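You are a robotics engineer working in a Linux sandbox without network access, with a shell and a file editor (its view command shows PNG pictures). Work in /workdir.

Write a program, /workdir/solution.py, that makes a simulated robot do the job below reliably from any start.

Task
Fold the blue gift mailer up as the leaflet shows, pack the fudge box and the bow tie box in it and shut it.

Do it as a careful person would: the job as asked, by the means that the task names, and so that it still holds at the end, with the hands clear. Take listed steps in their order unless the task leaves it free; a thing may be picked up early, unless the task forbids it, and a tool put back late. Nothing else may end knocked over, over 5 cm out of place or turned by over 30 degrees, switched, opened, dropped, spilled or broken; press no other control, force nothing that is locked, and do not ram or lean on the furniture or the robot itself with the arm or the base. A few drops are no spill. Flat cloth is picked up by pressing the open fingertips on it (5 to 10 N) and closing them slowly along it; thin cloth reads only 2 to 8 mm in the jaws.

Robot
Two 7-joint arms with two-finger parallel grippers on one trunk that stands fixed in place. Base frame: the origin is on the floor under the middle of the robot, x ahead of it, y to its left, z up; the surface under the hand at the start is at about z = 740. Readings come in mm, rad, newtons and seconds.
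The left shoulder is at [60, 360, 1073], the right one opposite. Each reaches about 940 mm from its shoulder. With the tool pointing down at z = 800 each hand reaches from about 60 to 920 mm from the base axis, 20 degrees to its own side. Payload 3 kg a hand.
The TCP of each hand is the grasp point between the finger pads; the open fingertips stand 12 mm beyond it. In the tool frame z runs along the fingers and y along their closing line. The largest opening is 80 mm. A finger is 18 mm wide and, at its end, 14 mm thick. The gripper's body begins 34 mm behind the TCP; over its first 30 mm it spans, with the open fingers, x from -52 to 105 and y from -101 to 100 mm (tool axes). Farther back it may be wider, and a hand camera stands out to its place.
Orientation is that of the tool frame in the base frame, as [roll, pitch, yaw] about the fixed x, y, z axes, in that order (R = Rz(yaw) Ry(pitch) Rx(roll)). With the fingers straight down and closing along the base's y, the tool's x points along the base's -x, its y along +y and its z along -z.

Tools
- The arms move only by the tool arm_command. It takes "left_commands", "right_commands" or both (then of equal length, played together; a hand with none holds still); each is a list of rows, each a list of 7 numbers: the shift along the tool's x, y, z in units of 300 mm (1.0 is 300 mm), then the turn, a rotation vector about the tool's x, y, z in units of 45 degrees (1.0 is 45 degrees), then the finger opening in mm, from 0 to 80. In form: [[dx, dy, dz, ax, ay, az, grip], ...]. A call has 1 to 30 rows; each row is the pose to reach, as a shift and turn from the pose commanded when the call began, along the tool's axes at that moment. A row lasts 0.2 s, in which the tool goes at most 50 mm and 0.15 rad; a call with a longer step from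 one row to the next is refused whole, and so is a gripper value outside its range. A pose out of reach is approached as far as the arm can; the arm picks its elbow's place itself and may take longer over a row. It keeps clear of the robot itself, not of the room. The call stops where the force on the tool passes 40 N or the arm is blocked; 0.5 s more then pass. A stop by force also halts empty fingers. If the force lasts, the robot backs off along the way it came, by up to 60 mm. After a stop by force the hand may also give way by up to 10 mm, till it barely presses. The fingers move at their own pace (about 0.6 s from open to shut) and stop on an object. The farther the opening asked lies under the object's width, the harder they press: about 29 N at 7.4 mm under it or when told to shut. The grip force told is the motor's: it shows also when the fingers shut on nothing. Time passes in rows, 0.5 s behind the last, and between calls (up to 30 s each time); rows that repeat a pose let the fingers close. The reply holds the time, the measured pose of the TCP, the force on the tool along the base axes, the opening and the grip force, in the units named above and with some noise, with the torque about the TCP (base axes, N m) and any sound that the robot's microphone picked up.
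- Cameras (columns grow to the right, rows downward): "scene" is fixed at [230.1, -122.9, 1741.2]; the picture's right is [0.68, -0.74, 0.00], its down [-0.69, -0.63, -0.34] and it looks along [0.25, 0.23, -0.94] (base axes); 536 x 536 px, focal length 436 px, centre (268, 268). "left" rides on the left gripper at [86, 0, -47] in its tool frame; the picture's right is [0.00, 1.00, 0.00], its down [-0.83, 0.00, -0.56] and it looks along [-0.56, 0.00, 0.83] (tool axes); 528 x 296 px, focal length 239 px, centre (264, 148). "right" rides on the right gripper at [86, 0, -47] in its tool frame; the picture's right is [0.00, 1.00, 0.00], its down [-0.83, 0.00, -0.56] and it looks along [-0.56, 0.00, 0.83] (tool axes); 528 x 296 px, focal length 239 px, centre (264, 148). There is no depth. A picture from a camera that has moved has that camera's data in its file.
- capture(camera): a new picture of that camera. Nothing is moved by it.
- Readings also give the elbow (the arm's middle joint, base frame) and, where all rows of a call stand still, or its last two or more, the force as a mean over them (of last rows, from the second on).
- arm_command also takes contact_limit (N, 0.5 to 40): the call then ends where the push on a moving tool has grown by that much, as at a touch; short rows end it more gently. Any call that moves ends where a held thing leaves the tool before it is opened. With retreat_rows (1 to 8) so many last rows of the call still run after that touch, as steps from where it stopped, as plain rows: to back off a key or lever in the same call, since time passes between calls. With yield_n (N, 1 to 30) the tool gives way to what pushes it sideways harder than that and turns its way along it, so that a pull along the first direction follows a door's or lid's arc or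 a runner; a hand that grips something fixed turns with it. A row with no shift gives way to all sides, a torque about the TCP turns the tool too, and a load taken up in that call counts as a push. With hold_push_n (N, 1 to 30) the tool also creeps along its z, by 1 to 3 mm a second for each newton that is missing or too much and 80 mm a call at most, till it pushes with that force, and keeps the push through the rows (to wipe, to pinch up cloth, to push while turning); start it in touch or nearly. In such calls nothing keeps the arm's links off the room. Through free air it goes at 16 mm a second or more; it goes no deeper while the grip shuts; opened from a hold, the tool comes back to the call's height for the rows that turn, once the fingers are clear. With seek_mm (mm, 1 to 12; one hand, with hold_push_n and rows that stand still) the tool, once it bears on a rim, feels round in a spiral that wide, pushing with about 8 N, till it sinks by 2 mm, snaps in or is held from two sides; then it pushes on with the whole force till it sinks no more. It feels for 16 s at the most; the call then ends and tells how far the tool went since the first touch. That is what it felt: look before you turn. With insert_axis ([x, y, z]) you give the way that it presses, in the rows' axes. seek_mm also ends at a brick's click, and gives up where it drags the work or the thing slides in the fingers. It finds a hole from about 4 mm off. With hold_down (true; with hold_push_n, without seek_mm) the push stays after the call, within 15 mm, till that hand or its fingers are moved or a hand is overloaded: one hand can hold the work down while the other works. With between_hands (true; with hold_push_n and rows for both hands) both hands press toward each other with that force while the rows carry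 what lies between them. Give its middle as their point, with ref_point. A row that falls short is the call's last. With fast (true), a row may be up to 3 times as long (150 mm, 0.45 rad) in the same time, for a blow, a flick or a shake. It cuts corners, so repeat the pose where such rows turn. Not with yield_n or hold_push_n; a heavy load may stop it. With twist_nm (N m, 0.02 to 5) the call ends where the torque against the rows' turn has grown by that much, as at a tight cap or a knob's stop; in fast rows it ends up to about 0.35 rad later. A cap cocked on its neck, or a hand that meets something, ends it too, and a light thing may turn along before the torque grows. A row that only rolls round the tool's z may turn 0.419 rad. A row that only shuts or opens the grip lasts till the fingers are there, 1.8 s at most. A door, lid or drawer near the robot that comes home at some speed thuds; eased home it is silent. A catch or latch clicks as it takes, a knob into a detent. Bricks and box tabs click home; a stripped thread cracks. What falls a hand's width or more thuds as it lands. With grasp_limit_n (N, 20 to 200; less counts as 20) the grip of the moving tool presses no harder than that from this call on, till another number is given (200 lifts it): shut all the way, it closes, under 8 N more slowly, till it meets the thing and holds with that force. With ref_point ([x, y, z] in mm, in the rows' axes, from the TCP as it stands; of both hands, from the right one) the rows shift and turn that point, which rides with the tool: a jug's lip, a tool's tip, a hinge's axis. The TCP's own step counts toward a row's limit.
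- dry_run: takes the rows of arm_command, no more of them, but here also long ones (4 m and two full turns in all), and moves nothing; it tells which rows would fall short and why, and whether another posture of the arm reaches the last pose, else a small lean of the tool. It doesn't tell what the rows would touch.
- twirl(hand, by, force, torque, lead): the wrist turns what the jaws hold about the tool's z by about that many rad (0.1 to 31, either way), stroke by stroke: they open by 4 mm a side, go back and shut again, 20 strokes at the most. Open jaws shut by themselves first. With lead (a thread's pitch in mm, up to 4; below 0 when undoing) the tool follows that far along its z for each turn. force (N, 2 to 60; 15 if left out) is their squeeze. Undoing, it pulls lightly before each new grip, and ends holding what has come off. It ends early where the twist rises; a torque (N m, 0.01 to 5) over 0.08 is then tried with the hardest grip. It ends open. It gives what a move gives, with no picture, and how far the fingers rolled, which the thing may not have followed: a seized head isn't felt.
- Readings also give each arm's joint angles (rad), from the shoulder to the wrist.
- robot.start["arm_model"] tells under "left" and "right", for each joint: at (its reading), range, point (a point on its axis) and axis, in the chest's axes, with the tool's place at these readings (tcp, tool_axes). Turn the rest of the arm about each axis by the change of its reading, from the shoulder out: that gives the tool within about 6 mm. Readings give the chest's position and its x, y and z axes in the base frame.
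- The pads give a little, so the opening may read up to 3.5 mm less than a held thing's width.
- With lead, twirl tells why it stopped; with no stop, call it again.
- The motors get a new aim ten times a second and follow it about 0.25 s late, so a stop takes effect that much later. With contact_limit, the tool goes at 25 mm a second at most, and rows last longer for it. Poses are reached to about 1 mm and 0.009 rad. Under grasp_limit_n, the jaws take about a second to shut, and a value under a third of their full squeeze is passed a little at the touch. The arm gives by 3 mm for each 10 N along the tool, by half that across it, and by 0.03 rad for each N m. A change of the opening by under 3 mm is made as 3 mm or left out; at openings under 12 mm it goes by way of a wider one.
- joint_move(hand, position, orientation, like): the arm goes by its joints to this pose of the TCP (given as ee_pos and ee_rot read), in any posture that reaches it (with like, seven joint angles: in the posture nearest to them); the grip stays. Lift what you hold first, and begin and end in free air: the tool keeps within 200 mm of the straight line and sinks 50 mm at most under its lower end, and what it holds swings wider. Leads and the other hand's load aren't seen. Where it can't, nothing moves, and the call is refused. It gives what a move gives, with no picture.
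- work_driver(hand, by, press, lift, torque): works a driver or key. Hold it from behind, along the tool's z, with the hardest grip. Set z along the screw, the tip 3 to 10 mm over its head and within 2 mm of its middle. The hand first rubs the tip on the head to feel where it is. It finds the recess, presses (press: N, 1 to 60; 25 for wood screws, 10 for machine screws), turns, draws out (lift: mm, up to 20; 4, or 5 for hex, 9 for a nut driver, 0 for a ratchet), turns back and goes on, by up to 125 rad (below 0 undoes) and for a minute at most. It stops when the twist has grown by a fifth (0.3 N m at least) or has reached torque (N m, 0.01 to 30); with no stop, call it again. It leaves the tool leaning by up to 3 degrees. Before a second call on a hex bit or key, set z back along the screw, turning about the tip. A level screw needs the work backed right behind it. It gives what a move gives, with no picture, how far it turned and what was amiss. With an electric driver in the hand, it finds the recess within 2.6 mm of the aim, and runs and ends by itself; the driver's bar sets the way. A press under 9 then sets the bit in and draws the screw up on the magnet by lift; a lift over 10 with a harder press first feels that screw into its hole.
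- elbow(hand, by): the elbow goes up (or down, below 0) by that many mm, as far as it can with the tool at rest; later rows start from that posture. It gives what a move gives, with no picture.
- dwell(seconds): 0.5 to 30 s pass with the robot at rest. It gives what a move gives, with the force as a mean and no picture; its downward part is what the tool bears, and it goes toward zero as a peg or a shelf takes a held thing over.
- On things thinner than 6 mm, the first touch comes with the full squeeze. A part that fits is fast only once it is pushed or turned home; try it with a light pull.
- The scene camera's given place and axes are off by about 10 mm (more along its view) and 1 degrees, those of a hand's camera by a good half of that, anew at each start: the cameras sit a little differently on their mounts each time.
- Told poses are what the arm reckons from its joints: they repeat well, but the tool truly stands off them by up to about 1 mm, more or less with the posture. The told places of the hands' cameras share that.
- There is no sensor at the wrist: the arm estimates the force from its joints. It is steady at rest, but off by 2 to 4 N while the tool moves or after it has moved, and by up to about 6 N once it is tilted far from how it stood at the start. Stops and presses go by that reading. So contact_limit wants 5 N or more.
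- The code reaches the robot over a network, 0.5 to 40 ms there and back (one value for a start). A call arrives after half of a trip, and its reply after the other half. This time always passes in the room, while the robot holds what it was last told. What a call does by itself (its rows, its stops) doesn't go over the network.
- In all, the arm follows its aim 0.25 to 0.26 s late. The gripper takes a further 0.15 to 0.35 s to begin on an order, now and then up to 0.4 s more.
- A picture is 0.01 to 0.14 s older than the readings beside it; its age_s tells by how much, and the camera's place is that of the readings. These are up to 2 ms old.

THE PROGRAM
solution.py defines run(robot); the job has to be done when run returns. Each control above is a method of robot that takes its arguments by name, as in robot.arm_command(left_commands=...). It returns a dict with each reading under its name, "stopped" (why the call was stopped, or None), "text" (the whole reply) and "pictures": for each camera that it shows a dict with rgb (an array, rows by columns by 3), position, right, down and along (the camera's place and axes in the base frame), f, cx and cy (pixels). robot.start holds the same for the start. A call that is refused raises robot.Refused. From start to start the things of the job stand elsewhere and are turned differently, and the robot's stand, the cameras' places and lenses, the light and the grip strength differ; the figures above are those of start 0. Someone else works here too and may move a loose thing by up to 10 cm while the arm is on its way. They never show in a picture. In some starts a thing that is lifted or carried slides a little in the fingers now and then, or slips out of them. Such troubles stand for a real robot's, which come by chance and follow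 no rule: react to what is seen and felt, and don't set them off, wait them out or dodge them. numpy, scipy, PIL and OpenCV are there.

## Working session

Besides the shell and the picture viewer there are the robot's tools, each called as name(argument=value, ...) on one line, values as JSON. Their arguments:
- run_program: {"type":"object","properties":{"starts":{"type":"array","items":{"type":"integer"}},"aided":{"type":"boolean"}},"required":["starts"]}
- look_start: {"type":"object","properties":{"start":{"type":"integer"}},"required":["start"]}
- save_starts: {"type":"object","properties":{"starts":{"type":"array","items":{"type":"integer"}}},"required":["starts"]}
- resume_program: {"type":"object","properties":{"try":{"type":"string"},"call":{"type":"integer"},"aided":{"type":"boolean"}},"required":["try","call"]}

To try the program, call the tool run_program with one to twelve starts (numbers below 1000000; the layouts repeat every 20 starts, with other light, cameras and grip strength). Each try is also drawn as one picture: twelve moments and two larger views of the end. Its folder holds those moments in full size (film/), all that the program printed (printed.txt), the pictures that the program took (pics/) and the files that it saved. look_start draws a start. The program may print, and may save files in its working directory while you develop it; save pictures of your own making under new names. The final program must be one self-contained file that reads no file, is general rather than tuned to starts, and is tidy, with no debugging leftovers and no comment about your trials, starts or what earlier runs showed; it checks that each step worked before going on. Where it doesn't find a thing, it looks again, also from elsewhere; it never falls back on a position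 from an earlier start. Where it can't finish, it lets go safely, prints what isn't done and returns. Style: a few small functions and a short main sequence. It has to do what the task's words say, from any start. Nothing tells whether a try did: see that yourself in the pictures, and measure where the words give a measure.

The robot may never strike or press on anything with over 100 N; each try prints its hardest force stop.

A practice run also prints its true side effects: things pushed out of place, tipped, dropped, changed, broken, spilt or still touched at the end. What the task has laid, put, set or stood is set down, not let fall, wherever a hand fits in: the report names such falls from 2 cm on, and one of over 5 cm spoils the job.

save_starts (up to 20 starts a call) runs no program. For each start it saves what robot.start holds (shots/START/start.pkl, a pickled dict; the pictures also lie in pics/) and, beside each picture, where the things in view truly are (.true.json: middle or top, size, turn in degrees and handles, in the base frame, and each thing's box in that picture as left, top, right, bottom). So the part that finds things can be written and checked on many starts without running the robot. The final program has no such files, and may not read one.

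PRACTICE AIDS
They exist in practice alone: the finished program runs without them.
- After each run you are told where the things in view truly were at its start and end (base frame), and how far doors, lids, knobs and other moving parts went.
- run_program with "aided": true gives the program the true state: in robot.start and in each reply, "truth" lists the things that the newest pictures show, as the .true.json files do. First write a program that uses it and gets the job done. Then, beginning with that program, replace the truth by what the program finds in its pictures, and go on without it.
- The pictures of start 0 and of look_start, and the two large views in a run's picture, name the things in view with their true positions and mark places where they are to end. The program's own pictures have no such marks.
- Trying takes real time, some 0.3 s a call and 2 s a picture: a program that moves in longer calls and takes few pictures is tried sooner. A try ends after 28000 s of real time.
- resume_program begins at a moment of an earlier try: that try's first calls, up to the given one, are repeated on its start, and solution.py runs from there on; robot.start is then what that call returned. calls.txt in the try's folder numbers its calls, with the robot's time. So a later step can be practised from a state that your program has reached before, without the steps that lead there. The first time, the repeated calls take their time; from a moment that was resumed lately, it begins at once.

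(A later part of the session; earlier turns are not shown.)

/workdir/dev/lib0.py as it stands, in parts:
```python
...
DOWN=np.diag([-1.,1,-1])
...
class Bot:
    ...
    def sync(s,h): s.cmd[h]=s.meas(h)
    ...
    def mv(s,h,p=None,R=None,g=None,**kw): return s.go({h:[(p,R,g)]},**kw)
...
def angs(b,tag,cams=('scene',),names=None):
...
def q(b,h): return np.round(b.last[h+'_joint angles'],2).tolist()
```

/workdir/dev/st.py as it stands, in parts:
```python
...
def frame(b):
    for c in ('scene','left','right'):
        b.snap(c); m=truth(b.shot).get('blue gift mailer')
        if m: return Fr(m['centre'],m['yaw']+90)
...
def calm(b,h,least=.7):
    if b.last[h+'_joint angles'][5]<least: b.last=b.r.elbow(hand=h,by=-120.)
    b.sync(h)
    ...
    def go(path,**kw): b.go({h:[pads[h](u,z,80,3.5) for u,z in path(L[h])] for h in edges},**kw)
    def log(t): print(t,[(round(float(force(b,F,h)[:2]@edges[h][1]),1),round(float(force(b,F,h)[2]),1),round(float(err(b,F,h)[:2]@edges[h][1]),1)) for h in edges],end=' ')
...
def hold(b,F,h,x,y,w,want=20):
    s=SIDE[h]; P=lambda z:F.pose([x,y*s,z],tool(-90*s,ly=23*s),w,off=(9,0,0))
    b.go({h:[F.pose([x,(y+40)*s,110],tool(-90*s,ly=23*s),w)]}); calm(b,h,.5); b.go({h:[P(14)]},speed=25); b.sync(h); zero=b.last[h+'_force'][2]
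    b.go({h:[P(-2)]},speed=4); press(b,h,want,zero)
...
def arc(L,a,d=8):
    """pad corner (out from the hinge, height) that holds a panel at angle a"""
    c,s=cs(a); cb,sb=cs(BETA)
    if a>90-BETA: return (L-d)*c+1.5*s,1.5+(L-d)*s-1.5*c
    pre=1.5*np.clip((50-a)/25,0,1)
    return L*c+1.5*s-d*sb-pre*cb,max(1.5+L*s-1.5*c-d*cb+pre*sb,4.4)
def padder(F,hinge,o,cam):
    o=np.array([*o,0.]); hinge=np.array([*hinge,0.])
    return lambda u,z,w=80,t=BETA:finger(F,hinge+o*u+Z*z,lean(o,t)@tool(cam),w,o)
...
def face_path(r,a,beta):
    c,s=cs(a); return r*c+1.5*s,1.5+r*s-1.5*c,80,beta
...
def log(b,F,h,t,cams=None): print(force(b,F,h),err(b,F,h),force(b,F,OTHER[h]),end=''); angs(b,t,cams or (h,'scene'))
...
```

```bash
cd /workdir; cat dev/lib0.py; cat dev/go.sh; grep dwell runs/042_start12/calls.txt
```

```text
import numpy as np, cv2, pickle
from scipy.spatial.transform import Rotation as Rot, Slerp
np.set_printoptions(precision=1,suppress=True,linewidth=200)
def unit(v):
    v=np.asarray(v,float); return v/np.linalg.norm(v)
def Rz(a): return Rot.from_euler('z',a,degrees=True).as_matrix()
def Ry(a): return Rot.from_euler('y',a,degrees=True).as_matrix()
def Rx(a): return Rot.from_euler('x',a,degrees=True).as_matrix()
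DOWN=np.diag([-1.,1,-1])
CAM_P=np.array([86.,0,-47]); CAM_R=np.array([[0,1,0],[-0.83,0,-0.56],[-0.56,0,0.83]]).T
CAM_R=Rot.from_matrix(CAM_R).as_matrix()
H=('left','right')
class Halt(Exception): pass
class Bot:
    def __init__(s,robot):
        s.r=robot; s.last=robot.start; s.cmd={}; s.grip={}
        for h in H: s.sync(h); s.grip[h]=min(80,s.last[h+'_width'])
    def meas(s,h):
        return np.array(s.last[h+'_ee_pos'],float),Rot.from_euler('xyz',s.last[h+'_ee_rot']).as_matrix()
    def sync(s,h): s.cmd[h]=s.meas(h)
    def go(s,goals,speed=45,turn=0.14,hold=0,**kw):
        """goals: hand -> list of (p,R,grip); same length"""
        n=len(next(iter(goals.values())))
        rows={h:[] for h in goals}
        cur={h:s.cmd[h]+(s.grip[h],) for h in goals}
        for i in range(n):
            nxt={}
            k=1
            for h in goals:
                p,R,g=goals[h][i]
                p=cur[h][0] if p is None else np.array(p,float); R=cur[h][1] if R is None else R; g=cur[h][2] if g is None else g
                nxt[h]=(p,R,g)
                k=max(k,np.linalg.norm(p-cur[h][0])/speed,Rot.from_matrix(cur[h][1].T@R).magnitude()/turn)
            k=int(np.ceil(k-1e-6))
            for h in goals:
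                p0,R0,g0=cur[h]; p,R,g=nxt[h]; rv=Rot.from_matrix(R0.T@R).as_rotvec()
                for j in range(1,k+1):
                    rows[h].append((p0+(p-p0)*j/k,R0@Rot.from_rotvec(rv*j/k).as_matrix(),g))
            cur=nxt
        for h in goals: rows[h]+=[rows[h][-1]]*hold
        N=len(next(iter(rows.values())))
        for a in range(0,N,30):
            args={}
            for h in goals:
                p0,R0=s.cmd[h]
                args[h+'_commands']=[[float(x) for x in np.r_[R0.T@(p-p0)/300,Rot.from_matrix(R0.T@R).as_rotvec()/(np.pi/4),g]] for p,R,g in rows[h][a:a+30]]
            s.last=s.r.arm_command(**args,**kw)
            for h in goals:
                p,R,g=rows[h][a:a+30][-1]; s.cmd[h]=(p,R); s.grip[h]=g
            note=[l for l in s.last['text'].split('\n') if l.split(':')[0] not in s.last and not l.startswith('stopped')] + [f'{k}={v}' for k,v in s.last.items() if not any(w in k for w in ('left','right','chest','clock','text','stopped','truth','pictures','stops so far'))]
            if note: print('NOTE',' | '.join(note)[:300])
            if s.last['stopped']:
                print('STOP',s.last['stopped'][:150])
                for h in goals: s.sync(h)
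                if 'contact_limit' not in kw and 'left the tool' not in s.last['stopped']: raise Halt()
                break
            for h in goals:
                e=s.meas(h)[0]-s.cmd[h][0]; er=Rot.from_matrix(s.meas(h)[1].T@s.cmd[h][1]).magnitude()
                if np.linalg.norm(e)>14 or er>.09: print('SHORT',h,e,round(er,2),s.last[h+'_joint angles']); raise Halt()
        return s.last
    def mv(s,h,p=None,R=None,g=None,**kw): return s.go({h:[(p,R,g)]},**kw)
    def snap(s,cam,name=None):
        r=s.r.capture(camera=cam); s.shot=r; pic=r['pictures'][cam]
        if name:
            cv2.imwrite(name+'.png',pic['rgb'][:,:,::-1]); pickle.dump(r,open(name+'.pkl','wb'))
        return pic
    def show(s,tag=''):
        for h in H:
            p,R=s.meas(h)
            print(tag,h,'t',s.last['clock'],'p',p,'err',p-s.cmd[h][0],'F',s.last[h+'_force'],'w',s.last[h+'_width'])
def truth(r): return {t['name'].replace('blue gift mailer ',''):t for t in r['truth']}

TIP=12.
class Fr:
    def __init__(s,c,yaw): s.c=np.array([c[0],c[1],740.]); s.M=Rz(yaw)
    def pose(s,tip,R,g=None,off=(0,0,0)):
        """tool pose with the tool point (off from the tip centre) at tip, both in the mailer frame"""
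        Rw=s.M@R; return s.c+s.M@np.array(tip,float)-Rw@(np.array([0,0,TIP])+off),Rw,g
    def loc(s,b,h):
        p,R=b.meas(h); return s.M.T@(p+R[:,2]*TIP-s.c)
def angs(b,tag,cams=('scene',),names=None):
    T={}
    for c in cams:
        b.snap(c); T.update(truth(b.shot))
    m=T.get('blue gift mailer')
    short=lambda n:''.join(w[0] for w in n.split())
    print(tag,m and (m['centre'],m['yaw'],m['tilt']),' '.join(f"{short(n)}={t['now']:.0f}" for n,t in sorted(T.items()) if 'now' in t and abs(t['now'])>0.5))
    return T

def tool(cam,lx=0,ly=0): return Rx(-ly)@Ry(lx)@Rz(cam)@DOWN
def finger(F,pt,R,w,side,out=0,ox=0):
    """pose with the pad corner (or `out` mm outside it) of the finger lying toward `side` at pt"""
    k=np.sign((R.T@np.array(side,float))[1]); return F.pose(pt,R,w,off=(ox,k*(w/2+out),0))
def cs(a): return np.cos(np.radians(a)),np.sin(np.radians(a))
def frame(b):
    b.snap('scene'); m=truth(b.shot)['blue gift mailer']; return Fr(m['centre'],m['yaw']+90)
def force(b,F,h): return F.M.T@np.array(b.last[h+'_force'])
def flip_arc(L,a,r_end):
    """pad corner (distance from hinge along the flat panel, height) for panel angle a"""
    c,s=cs(a)
    if a<=45: return (L-4-.03*a)*c,L*s-.7*(1-a/45)
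    if a<=90:
        t=(a-45)/45; return (L-5.4*(1-t))*c+1.5*t,L*.707+(r_end+1.5-L*.707)*t
    return r_end*c+1.5*s,1.5+r_end*s-1.5*c

def run(robot):
    try: main(Bot(robot))
    except Halt: print('halted')
def err(b,F,h): return F.M.T@(b.meas(h)[0]-b.cmd[h][0])

def elbow(b,h,z=1180):
    d=z-b.last[h+'_elbow'][2]
    if abs(d)>25: b.last=b.r.elbow(hand=h,by=float(d)); b.sync(h)
def q(b,h): return np.round(b.last[h+'_joint angles'],2).tolist()
#!/bin/bash
# usage: go.sh "s0 s1" [extra files] : builds solution.py running those stages
cd /workdir; { cat dev/lib0.py dev/st.py $2; echo "def main(b):"; for s in $1; do echo "    $s(b); b.last=b.r.dwell(seconds=.5); print('END $s t',b.last['clock'])"; done; } > solution.py; python3 -m py_compile solution.py
20 24.6 s dwell
45 57.2 s dwell
97 99.4 s dwell
```

```bash
cd /workdir; cat dev/st.py; cat dev/t3.py
```

```text
Z=np.array([0,0,1.]); SIDE={'left':1,'right':-1}; OTHER={'left':'right','right':'left'}
def frame(b):
    for c in ('scene','left','right'):
        b.snap(c); m=truth(b.shot).get('blue gift mailer')
        if m: return Fr(m['centre'],m['yaw']+90)
def now(b,name,cams=('scene','left','right')):
    for c in cams:
        b.snap(c); m=truth(b.shot).get(name)
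        if m: return m['now']
def calm(b,h,least=.7):
    if b.last[h+'_joint angles'][5]<least: b.last=b.r.elbow(hand=h,by=-120.)
    b.sync(h)
def press(b,h,want,zero):
    for _ in range(4):
        miss=want-(b.last[h+'_force'][2]-zero)
        if abs(miss)<2.5: break
        b.mv(h,b.cmd[h][0]-Z*min(miss*.35,6),speed=3)
def lean(o,deg): return Rot.from_rotvec(np.cross(Z,o)*np.radians(deg)).as_matrix()
def park(b,h,x=450,z=1000): b.mv(h,[x,330*SIDE[h],z])
def raise_edges(b,F,edges,upto,OV=(2,2,2,2)):
    """edges: hand -> (hinge, outward, length, camera side)"""
    pads={h:padder(F,e[0],e[1],e[3]) for h,e in edges.items()}; L={h:e[2] for h,e in edges.items()}
    def go(path,**kw): b.go({h:[pads[h](u,z,80,3.5) for u,z in path(L[h])] for h in edges},**kw)
    def log(t): print(t,[(round(float(force(b,F,h)[:2]@edges[h][1]),1),round(float(force(b,F,h)[2]),1),round(float(err(b,F,h)[:2]@edges[h][1]),1)) for h in edges],end=' ')
    go(lambda L:[(L+8,70)])
    for h in edges: calm(b,h)
    go(lambda L:[(L+8,10)],speed=25)
    for h in edges: b.sync(h)
    go(lambda L:[(L+8,0)],speed=4); go(lambda L:[(L-OV[0],-.5)],speed=2); log('p')
    for A in upto:
        go(lambda L:[(L*cs(a)[0]+1.2*cs(a)[1]-np.interp(a,(0,27,35,55),OV),L*cs(a)[1]) for a in A],speed=4); log(A[-1]); angs(b,'',('scene',))
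    go(lambda L:[(L+8,L*cs(A[-1])[1]),(L+8,70)],speed=15)
def s0(b):
    park(b,'right'); park(b,'left')
    raise_edges(b,frame(b),{'left':((0,163),(0,1),60,0),'right':((0,-163),(0,-1),60,0)},[range(3,49,3)])
    park(b,'right'); park(b,'left'); angs(b,'s0',('scene',))
def hold(b,F,h,x,y,w,want=20):
    s=SIDE[h]; P=lambda z:F.pose([x,y*s,z],tool(-90*s,ly=23*s),w,off=(9,0,0))
    b.go({h:[F.pose([x,(y+40)*s,110],tool(-90*s,ly=23*s),w)]}); calm(b,h,.5); b.go({h:[P(14)]},speed=25); b.sync(h); zero=b.last[h+'_force'][2]
    b.go({h:[P(-2)]},speed=4); press(b,h,want,zero)
def unhold(b,F,h):
    p=b.cmd[h][0]; b.mv(h,p+16*Z,speed=5); b.mv(h,p+F.M@[0,45*SIDE[h],110],speed=30)
BETA=15
def arc(L,a,d=8):
    """pad corner (out from the hinge, height) that holds a panel at angle a"""
    c,s=cs(a); cb,sb=cs(BETA)
    if a>90-BETA: return (L-d)*c+1.5*s,1.5+(L-d)*s-1.5*c
    pre=1.5*np.clip((50-a)/25,0,1)
    return L*c+1.5*s-d*sb-pre*cb,max(1.5+L*s-1.5*c-d*cb+pre*sb,4.4)
def padder(F,hinge,o,cam):
    o=np.array([*o,0.]); hinge=np.array([*hinge,0.])
    return lambda u,z,w=80,t=BETA:finger(F,hinge+o*u+Z*z,lean(o,t)@tool(cam),w,o)
def flip(b,h,pad,L,upto):
    b.go({h:[pad(L+8,14)]},speed=25); b.sync(h); b.go({h:[pad(L+6,4.4)]},speed=4)
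    b.go({h:[pad(*arc(L,a)) for a in np.linspace(10,upto,14)]},speed=6)
def edge_path(L,a,over,beta,d):
    """pad corner for a panel at angle a whose edge is d up the pad"""
    c,s=cs(a); cb,sb=cs(beta); return L*c+1.3*s-d*sb-over*cb,1.3+L*s-1.3*c-d*cb+over*sb*(d>0),80,beta
def face_path(r,a,beta):
    c,s=cs(a); return r*c+1.5*s,1.5+r*s-1.5*c,80,beta
def seat(b,h,pad,L,over):
    b.go({h:[pad(L+8,10,80,3.5)]},speed=25); b.sync(h); b.go({h:[pad(L+8,0,80,3.5)]},speed=4); b.go({h:[pad(L-over,-.3,80,3.5)]},speed=2)
def log(b,F,h,t,cams=None): print(force(b,F,h),err(b,F,h),force(b,F,OTHER[h]),end=''); angs(b,t,cams or (h,'scene'))
def s1(b):
    F=frame(b); h='right'; pad=padder(F,(-56.6,25),(-1,0),90); L=62.8
    b.go({h:[pad(72,100,80,3.5)]}); calm(b,h); hold(b,F,'left',0,152,76); seat(b,h,pad,L,5); log(b,F,h,'seat')
    P=lambda a:edge_path(L,a,np.interp(a,(0,30,45,60),(5,3,3,0)),np.interp(a,(20,50),(3.5,15)),np.interp(a,(40,75),(0,12)))
    for A in (range(3,19,3),range(21,37,3),range(40,76,5)):
        b.go({h:[pad(*P(a)) for a in A]},speed=6); log(b,F,h,A[-1])
    b.go({h:[pad(*face_path(51,a,15)) for a in (90,100,110,120,130,138)]},speed=6,hold=1); log(b,F,h,138)
    b.go({h:[pad(*face_path(51,a,15)) for a in (120,100,80)]+[pad(28,55),pad(38,120)]},speed=15); angs(b,'s1',(h,))
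def s2(b):
    h='right'; F=frame(b); pad=padder(F,(56.6,25),(1,0),90); L=228.9
    b.go({h:[pad(L+8,100,80,3.5)]}); calm(b,h); seat(b,h,pad,L,4.5); log(b,F,h,'seat')
    P=lambda a:edge_path(L,a,np.interp(a,(0,10,40,60),(4.5,5,4,2)),np.interp(a,(15,40),(3.5,15)),np.interp(a,(35,65),(0,16)))
    for A in (range(1,13,1),range(14,31,2),range(33,67,3)):
        b.go({h:[pad(*P(a)) for a in A]},speed=12); log(b,F,h,A[-1])
    for A in (range(70,121,5),range(125,146,5),(150,)):
        b.go({h:[pad(*face_path(210,a,np.interp(a,(70,120),(15,0)))) for a in A]},speed=20,hold=1); log(b,F,h,A[-1])
    b.go({h:[pad(*face_path(210,a,0)) for a in range(140,69,-10)]+[pad(85,260,80,0)]},speed=30); angs(b,'s2',(h,'scene'))
F12=Fr((454,0),-2)
def hold2(b,F,h,x,y,w,R,want,ox,up=110):
    P=lambda z:F.pose([x,y,z],R,w,off=(ox,0,0))
    b.go({h:[P(up)]}); calm(b,h,.5); b.go({h:[P(14)]},speed=25); b.sync(h); zero=b.last[h+'_force'][2]
    b.go({h:[P(-1)]},speed=4); press(b,h,want,zero)
def lift(b,h,d): p=b.cmd[h][0]; b.mv(h,p+14*Z,speed=5); b.mv(h,p+d,speed=30)
WL=33
def wing_pose(F,fw=0,bw=0,l=0,w=0,a=68,r=24):
    """tool on the right wing with the front wall (fw) or the floor flat"""
    c,s=cs(a); p=np.array([186,-82-r*c,1.5+r*s]); R=Rx(90-a)@Ry(WL)@DOWN
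    for ang,x in ((l,119.4),(bw,56.6),(fw,-56.6)):
        Q=Ry(-ang); o=np.array([x,0,1.5]); p=o+Q@(p-o); R=Q@R
    return F.pose(p,R,w)
def w1(b):
    F=F12; h='right'; pad=padder(F,(186,-82),(0,-1),0); L=52
    b.go({h:[pad(L+8,90,80,3.5)]}); calm(b,h); hold(b,F,'left',186,70,60,22)
    at=lambda:(lambda d:np.array([-d[1],d[2]]))(F.M.T@(b.meas(h)[0]-pad(0,0,80,3.5)[0]))
    b.go({h:[pad(L+8,12,80,3.5)]},speed=25); b.sync(h); b.go({h:[pad(L+8,-2,80,3.5)]},speed=3); z0=at()[1]-1; over=6.5
    b.go({h:[pad(L+8,z0,80,3.5)]},speed=3); b.go({h:[pad(L-over,z0,80,3.5)]},speed=2); print(at(),end=''); log(b,F,h,'seat',(h,))
    P=lambda a:pad((L-over)*cs(a)[0],z0+(L-over*.45)*cs(a)[1],80,3.5)
    for A in (range(3,16,3),range(18,31,3),range(33,46,3)):
        b.go({h:[P(a) for a in A]},speed=6); print(at(),end=''); log(b,F,h,A[-1],(h,))
    b.go({h:[P(a) for a in range(40,19,-5)]+[pad(L+8,L*cs(20)[1],80,3.5)]},speed=10); angs(b,'rel',(h,))
    b.go({h:[pad(L+6,4.4)]},speed=5); b.go({h:[pad(*arc(L,a,12)) for a in np.linspace(15,68,8)]},speed=6); log(b,F,h,68,(h,))
    c,s=cs(68); R=Rx(22)@Ry(WL)@DOWN; pt=np.array([186,-82-24*c-1.5*s,1.5+24*s-1.5*c])
    b.go({h:[finger(F,pt,R,w,(0,-1,0)) for w in (80,60,40,25,14,6)]+[wing_pose(F)]},speed=8,turn=.1,hold=3); print(b.last[h+'_width'],end=''); log(b,F,h,'pinch',(h,))
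def w2(b):
    h='right'; lift(b,'left',[-60,60,130]); F=frame(b); print(F.c)
    hold2(b,F,'left',-82,35,76,tool(0,lx=-12),22,9)
    for A in (range(3,22,3),range(24,37,3),range(39,49,3)):
        b.go({h:[wing_pose(F,fw=a,bw=min(a*.45,7),l=min(a*.25,3)) for a in A]},speed=15); log(b,F,h,A[-1],(h,'scene','left'))
    b.go({h:[wing_pose(F,fw=a) for a in range(45,11,-5)]},speed=20); lift(b,'left',[0,0,50]); b.go({h:[wing_pose(F,fw=a) for a in (8,4,0)]},speed=15); log(b,F,h,'down',(h,'scene','left'))
    hold2(b,F,'left',0,40,76,tool(0),22,0,60)
    for A in (range(4,25,4),range(28,45,4),range(48,61,4)):
        b.go({h:[wing_pose(F,bw=a,l=min(a*.4,6)) for a in A]},speed=12); log(b,F,h,A[-1],(h,'scene','left'))
    b.go({h:[wing_pose(F,bw=a) for a in range(55,26,-5)]},speed=15); p,R=b.cmd[h]; b.mv(h,g=40,hold=3); b.mv(h,p-70*R[:,2],speed=20)
    lift(b,'left',[0,100,150]); angs(b,'w2',(h,'scene','left'))
```

```bash
cd /workdir; cat dev/model.py
```

```text
## Context 4
try 035: far holder can't hold the floor down in roll, and system compliance ~1.3mm/N => overshoot 5 too small. -> holder on FLOOR, overshoot ~9.
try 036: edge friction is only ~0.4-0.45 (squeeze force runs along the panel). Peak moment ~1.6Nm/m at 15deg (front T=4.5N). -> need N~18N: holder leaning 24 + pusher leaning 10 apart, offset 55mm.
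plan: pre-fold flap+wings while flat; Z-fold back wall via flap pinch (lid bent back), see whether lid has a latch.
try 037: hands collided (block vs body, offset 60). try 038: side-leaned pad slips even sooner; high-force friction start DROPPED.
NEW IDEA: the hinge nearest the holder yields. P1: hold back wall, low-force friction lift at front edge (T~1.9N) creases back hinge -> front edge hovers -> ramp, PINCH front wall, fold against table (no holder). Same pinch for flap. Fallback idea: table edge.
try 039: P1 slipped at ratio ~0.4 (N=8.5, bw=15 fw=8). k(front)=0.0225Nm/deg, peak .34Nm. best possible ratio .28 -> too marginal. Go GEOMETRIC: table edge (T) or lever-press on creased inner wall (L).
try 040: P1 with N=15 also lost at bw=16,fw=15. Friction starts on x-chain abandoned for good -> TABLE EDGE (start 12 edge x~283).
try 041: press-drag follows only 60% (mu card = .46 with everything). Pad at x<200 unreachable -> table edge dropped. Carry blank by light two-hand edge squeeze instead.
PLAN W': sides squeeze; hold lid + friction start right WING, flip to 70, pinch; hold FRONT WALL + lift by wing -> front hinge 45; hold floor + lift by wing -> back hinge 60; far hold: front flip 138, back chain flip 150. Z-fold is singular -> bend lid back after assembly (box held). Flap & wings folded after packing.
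import numpy as np
from scipy.spatial.transform import Rotation as Rot
from scipy.spatial import cKDTree, ConvexHull
def mir(p): return [(x,-y) for x,y in p]
def flipx(p): return [(-x,y) for x,y in p]
def sym(p): return p+mir(p)[::-1]
EAR=[(58.5,89.8),(58.5,138),(60.5,140),(102,140),(115.5,117),(117.5,89.8)]
WING=[(121.5,82),(127,97),(134,108),(146,120),(168,134),(204,134),(221,82)]
PAN={'floor':(None,None,None,sym([(-56.6,93.3),(56.6,93.3)])),
 'fw':('floor',(-56.6,0),(0,1),sym([(-56.6,89.8),(-119.4,89.8)])),
 'bw':('floor',(56.6,0),(0,-1),sym([(56.6,89.8),(119.4,89.8)])),
 'l':('bw',(119.4,0),(0,-1),sym([(119.4,82),(228.8,82)])),
 'tf':('l',(228.8,0),(0,-1),sym([(228.8,76),(265,76),(279,70),(285.5,56)]))}
for s,n,f in((1,'l',lambda p:p),(-1,'r',mir)):
    PAN[n+'fe']=('fw',(0,89.8*s),(s,0),f(flipx(EAR))); PAN[n+'be']=('bw',(0,89.8*s),(s,0),f(EAR))
    PAN[n+'lw']=('l',(0,82*s),(s,0),f(WING))
    PAN[n+'ow']=('floor',(0,93.3*s),(s,0),f([(-57.5,93.3),(57.5,93.3),(57.5,156.2),(-57.5,156.2)]))
    PAN[n+'wt']=(n+'ow',(0,156.2*s),(s,0),f([(-54,156.2),(54,156.2),(54,163.2),(-54,163.2)]))
    PAN[n+'iw']=(n+'wt',(0,163.2*s),(s,0),f([(-53.5,163.2),(53.5,163.2),(50.5,223),(-50.5,223)]))
def frames(A):
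    T={}
    for n,(par,piv,ax,poly) in PAN.items():
        if par is None: T[n]=(np.eye(3),np.zeros(3)); continue
        R=Rot.from_rotvec(np.radians(A.get(n,0))*np.array([*ax,0.])).as_matrix(); p=np.array([*piv,1.5])
        R0,t0=T[par]; T[n]=(R0@R,R0@(p-R@p)+t0)
    return T
def polys(A):
    T=frames(A); return {n:np.array([(x,y,1.5) for x,y in PAN[n][3]])@T[n][0].T+T[n][1] for n in PAN}
def fill(P,step=3):
    out=[]
    for i in range(1,len(P)-1):
        a,b,c=P[0],P[i],P[i+1]; k=int(max(np.linalg.norm(b-a),np.linalg.norm(c-a),np.linalg.norm(c-b))/step)+1
        u,v=np.meshgrid(np.arange(k+1)/k,np.arange(k+1)/k); m=u+v<=1+1e-9
        out.append(a+u[m][:,None]*(b-a)+v[m][:,None]*(c-a))
    return np.vstack(out)
def boxpts(*sl):
    return np.array([(x,y,z) for (x0,x1,y0,y1,z) in sl for x in (x0,x1) for y in (y0,y1)],float)
def hand(w):
    h=w/2; P={}
    for s,n in((1,'f+'),(-1,'f-')):
        P[n]=boxpts((-9,9,s*h,s*(h+14),12),(-9,9,s*h,s*(h+14),-7),(-10.5,10.5,s*h,s*(h+26),-25),(-10.5,10.5,s*h,s*(h+26),-34))
    P['body']=boxpts((-20,20,-95,95,-34),(-30,30,-102,102,-55),(-32,32,-102,102,-100))
    P['block']=boxpts((-52,-26,-19,19,-46),(-52,-26,-19,19,-90))
    P['cam']=np.array([(x,y,z) for x,z in((72,-58),(90,-43),(108,-68),(90,-84)) for y in(-18,18)],float)
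    P['strut']=np.array([(x,y,z) for x,z in((30,-92),(30,-106),(84,-68),(84,-80)) for y in(-6,6)],float)
    P['wrist']=np.array([(r*np.cos(a),r*np.sin(a),z) for r,z in((45,-100),(48,-190),(58,-200),(58,-300)) for a in np.arange(12)*np.pi/6])
    return P
_c={}
def hulls(w):
    w=round(w)
    if w not in _c:
        _c[w]={}
        for n,p in hand(w).items():
            H=ConvexHull(p); _c[w][n]=(H.equations,np.vstack([fill(p[t],5) for t in H.simplices]))
    return _c[w]
def dist(pose,pts):
    """approx signed distance of each hand part to points"""
    p,R,w=pose; q=(pts-p)@R
    return {n:(q@E[:,:3].T+E[:,3]).max(1).min() for n,(E,_) in hulls(w).items()}
def report(pose,A=None,other=None,lim=6):
    p,R,w=pose; out=[]
    for n,v in hand(w).items():
        z=(v@R.T+p)[:,2].min()
        if z<lim: out.append(f'{n}/table {z:.0f}')
    if A is not None:
        for k,P in polys(A).items():
            for n,d in dist(pose,fill(P)).items():
                if d-1.5<lim and P[:,2].max()>3: out.append(f'{n}/{k} {d-1.5:.0f}')
    if other is not None:
        for k,(_,S) in hulls(other[2]).items():
            for n,d in dist(pose,S@other[1].T+other[0]).items():
                if d<lim+6: out.append(f'{n}/H.{k} {d:.0f}')
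    return out
```

```bash
cd /workdir; ls pics runs/042_start12 runs/042_start12/film; python3 -c "
import json
d=json.load(open('shots/12/pics/000_scene.true.json'))
print(type(d))
for t in (d if isinstance(d,list) else d.get('things',d)): print(str(t)[:260])
" | head -40
```

```text
pics:
a.png
b.png
c.png
m0.png
m1.png
m2.png
m3.png

runs/042_start12:
calls.txt
film
film.png
pics
printed.txt
solution.py

runs/042_start12/film:
00_24s.png
01_37s.png
02_42s.png
03_56s.png
04_66s.png
05_72s.png
06_73s.png
07_80s.png
08_87s.png
09_90s.png
10_96s.png
11_99s.png
<class 'dict'>
{'name': 'blue gift mailer', 'centre': [453.0, 1.0, 741.0], 'size': [186.0, 113.0, 3.0], 'yaw': -92.0, 'tilt': 0, 'foot_top_z': [740.0, 743.0], 'box': [224, 225, 328, 313]}
{'name': 'fudge box', 'centre': [481.0, -343.0, 749.0], 'size': [110.0, 45.0, 18.0], 'yaw': 102.0, 'tilt': 0, 'foot_top_z': [740.0, 758.0], 'box': [405, 312, 464, 348]}
{'name': 'blue gift mailer inside', 'top': [457.0, 1.0, 743.0], 'size': [142.0, 86.0], 'yaw': -92.0}
{'name': 'bow tie box', 'centre': [493.0, 328.0, 749.0], 'size': [100.0, 50.0, 18.0], 'yaw': 135.0, 'tilt': 0, 'foot_top_z': [740.0, 758.0], 'box': [123, 166, 175, 203]}
{'name': 'blue gift mailer left inner wall', 'centre': [459.0, 195.0, 741.0], 'handles': [[459.0, 218.0, 741.0]], 'moves': 'turns', 'axis': [1.0, -0.03, 0.0], 'pivot': [458.0, 164.0, 741.0], 'now': 0.0, 'shut_open': [90.0, 0.0], 'box': [172, 199, 221, 253]}
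{'name': 'blue gift mailer left back ear', 'centre': [543.0, 114.0, 741.0], 'handles': [[540.0, 133.0, 741.0]], 'moves': 'turns', 'axis': [1.0, -0.03, 0.0], 'pivot': [544.0, 88.0, 741.0], 'now': 0.0, 'shut_open': [90.0, 0.0], 'box': [232, 196, 265, 224]}
{'name': 'blue gift mailer left wall top', 'centre': [458.0, 161.0, 741.0], 'moves': 'turns', 'axis': [1.0, -0.03, 0.0], 'pivot': [458.0, 157.0, 741.0], 'now': 0.0, 'shut_open': [90.0, 0.0], 'box': [196, 211, 224, 255]}
{'name': 'blue gift mailer left outer wall', 'centre': [457.0, 126.0, 741.0], 'moves': 'turns', 'axis': [1.0, -0.03, 0.0], 'pivot': [456.0, 94.0, 741.0], 'now': -0.0, 'shut_open': [90.0, 0.0], 'box': [198, 210, 251, 270]}
{'name': 'blue gift mailer right inner wall', 'centre': [448.0, -193.0, 741.0], 'handles': [[447.0, -216.0, 741.0]], 'moves': 'turns', 'axis': [-1.0, 0.03, 0.0], 'pivot': [449.0, -162.0, 741.0], 'now': 0.0, 'shut_open': [90.0, 0.0], 'box': [334, 282, 383, 340]
{'name': 'blue gift mailer left lid wing', 'centre': [631.0, 101.0, 741.0], 'handles': [[643.0, 124.0, 741.0]], 'moves': 'turns', 'axis': [1.0, -0.03, 0.0], 'pivot': [628.0, 78.0, 741.0], 'now': 0.0, 'shut_open': [90.0, 0.0], 'box': [258, 159, 291, 201]}
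{'name': 'blue gift mailer right lid wing', 'centre': [625.0, -109.0, 741.0], 'handles': [[636.0, -132.0, 741.0]], 'moves': 'turns', 'axis': [-1.0, 0.03, 0.0], 'pivot': [624.0, -86.0, 741.0], 'now': 0.0, 'shut_open': [90.0, 0.0], 'box': [338, 197, 377, 238]}
{'name': 'blue gift mailer right back ear', 'centre': [537.0, -116.0, 741.0], 'handles': [[532.0, -136.0, 741.0]], 'moves': 'turns', 'axis': [-1.0, 0.03, 0.0], 'pivot': [539.0, -91.0, 741.0], 'now': 0.0, 'shut_open': [90.0, 0.0], 'box': [328, 240, 359, 274]}
{'name': 'blue gift mailer right wall top', 'centre': [449.0, -159.0, 741.0], 'moves': 'turns', 'axis': [-1.0, 0.03, 0.0], 'pivot': [449.0, -155.0, 741.0], 'now': 0.0, 'shut_open': [90.0, 0.0], 'box': [332, 281, 358, 327]}
{'name': 'blue gift mailer right outer wall', 'centre': [450.0, -124.0, 741.0], 'moves': 'turns', 'axis': [-1.0, 0.03, 0.0], 'pivot': [451.0, -92.0, 741.0], 'now': -0.0, 'shut_open': [90.0, 0.0], 'box': [304, 265, 356, 328]}
{'name': 'blue gift mailer left front ear', 'centre': [370.0, 118.0, 741.0], 'handles': [[374.0, 138.0, 741.0]], 'moves': 'turns', 'axis': [1.0, -0.03, 0.0], 'pivot': [367.0, 93.0, 741.0], 'now': -0.0, 'shut_open': [90.0, 0.0], 'box': [194, 262, 225, 297]}
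{'name': 'blue gift mailer back wall', 'centre': [541.0, -1.0, 741.0], 'moves': 'turns', 'axis': [-0.03, -1.0, 0.0], 'pivot': [510.0, 0.0, 741.0], 'now': -0.0, 'shut_open': [90.0, 0.0], 'box': [252, 200, 341, 264]}
```

View /workdir/runs/042_start12/film/11_99s.png

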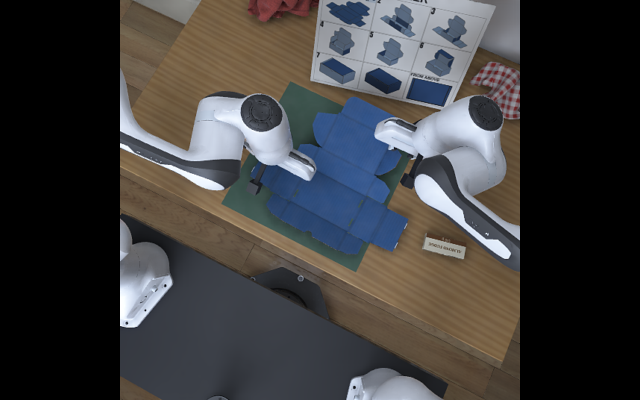

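```bash
cd /workdir; cat > dev/t4.py <<'E'
def f1(b):
    h='right'; b.mv(h,[560,-250,980],DOWN,80); b.mv('left',[460,250,980]); F=frame(b); pad=padder(F,(-56.6,25),(-1,0),90); L=62.8
    b.go({h:[pad(72,130)]}); calm(b,h); hold(b,F,'left',0,152,76)
    b.go({h:[pad(L+8,22)]},speed=25); b.sync(h); b.go({h:[pad(L+6,4.4)]},speed=4)
    for A in (np.linspace(12,45,8),np.linspace(50,75,5)):
        b.go({h:[pad(*arc(L,a,10)) for a in A]},speed=6); log(b,F,h,A[-1],(h,))
    b.go({h:[pad(*face_path(52,a,15)) for a in (90,100,110,120,130,138)]},speed=6,hold=1); log(b,F,h,138,(h,))
    b.go({h:[pad(*face_path(52,a,15)) for a in (120,100,80)]+[pad(28,55),pad(38,130)]},speed=15); angs(b,'f1',(h,))
def f2(b):
    h='right'; F=frame(b); pad=padder(F,(56.6,25),(1,0),90); L=228.9
    b.go({h:[pad(L,170)]}); calm(b,h); b.go({h:[pad(L,L*.39-18)]},speed=25); b.sync(h); print(q(b,h))
    for A in (range(24,40,3),range(42,76,3)):
        b.go({h:[pad(*arc(L,a,18)) for a in A]},speed=15); log(b,F,h,A[-1],(h,'scene'))
    for A in (range(80,121,5),range(125,146,5),(150,)):
        b.go({h:[pad(*face_path(210,a,np.interp(a,(75,120),(15,0)))) for a in A]},speed=20,hold=1); log(b,F,h,A[-1],(h,'scene'))
    b.go({h:[pad(*face_path(210,a,0)) for a in range(140,69,-10)]+[pad(85,260,80,0)]},speed=30); angs(b,'f2',(h,'scene'))
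E
dev/go.sh "f1 f2" dev/t4.py
```

```text
(no output)
```

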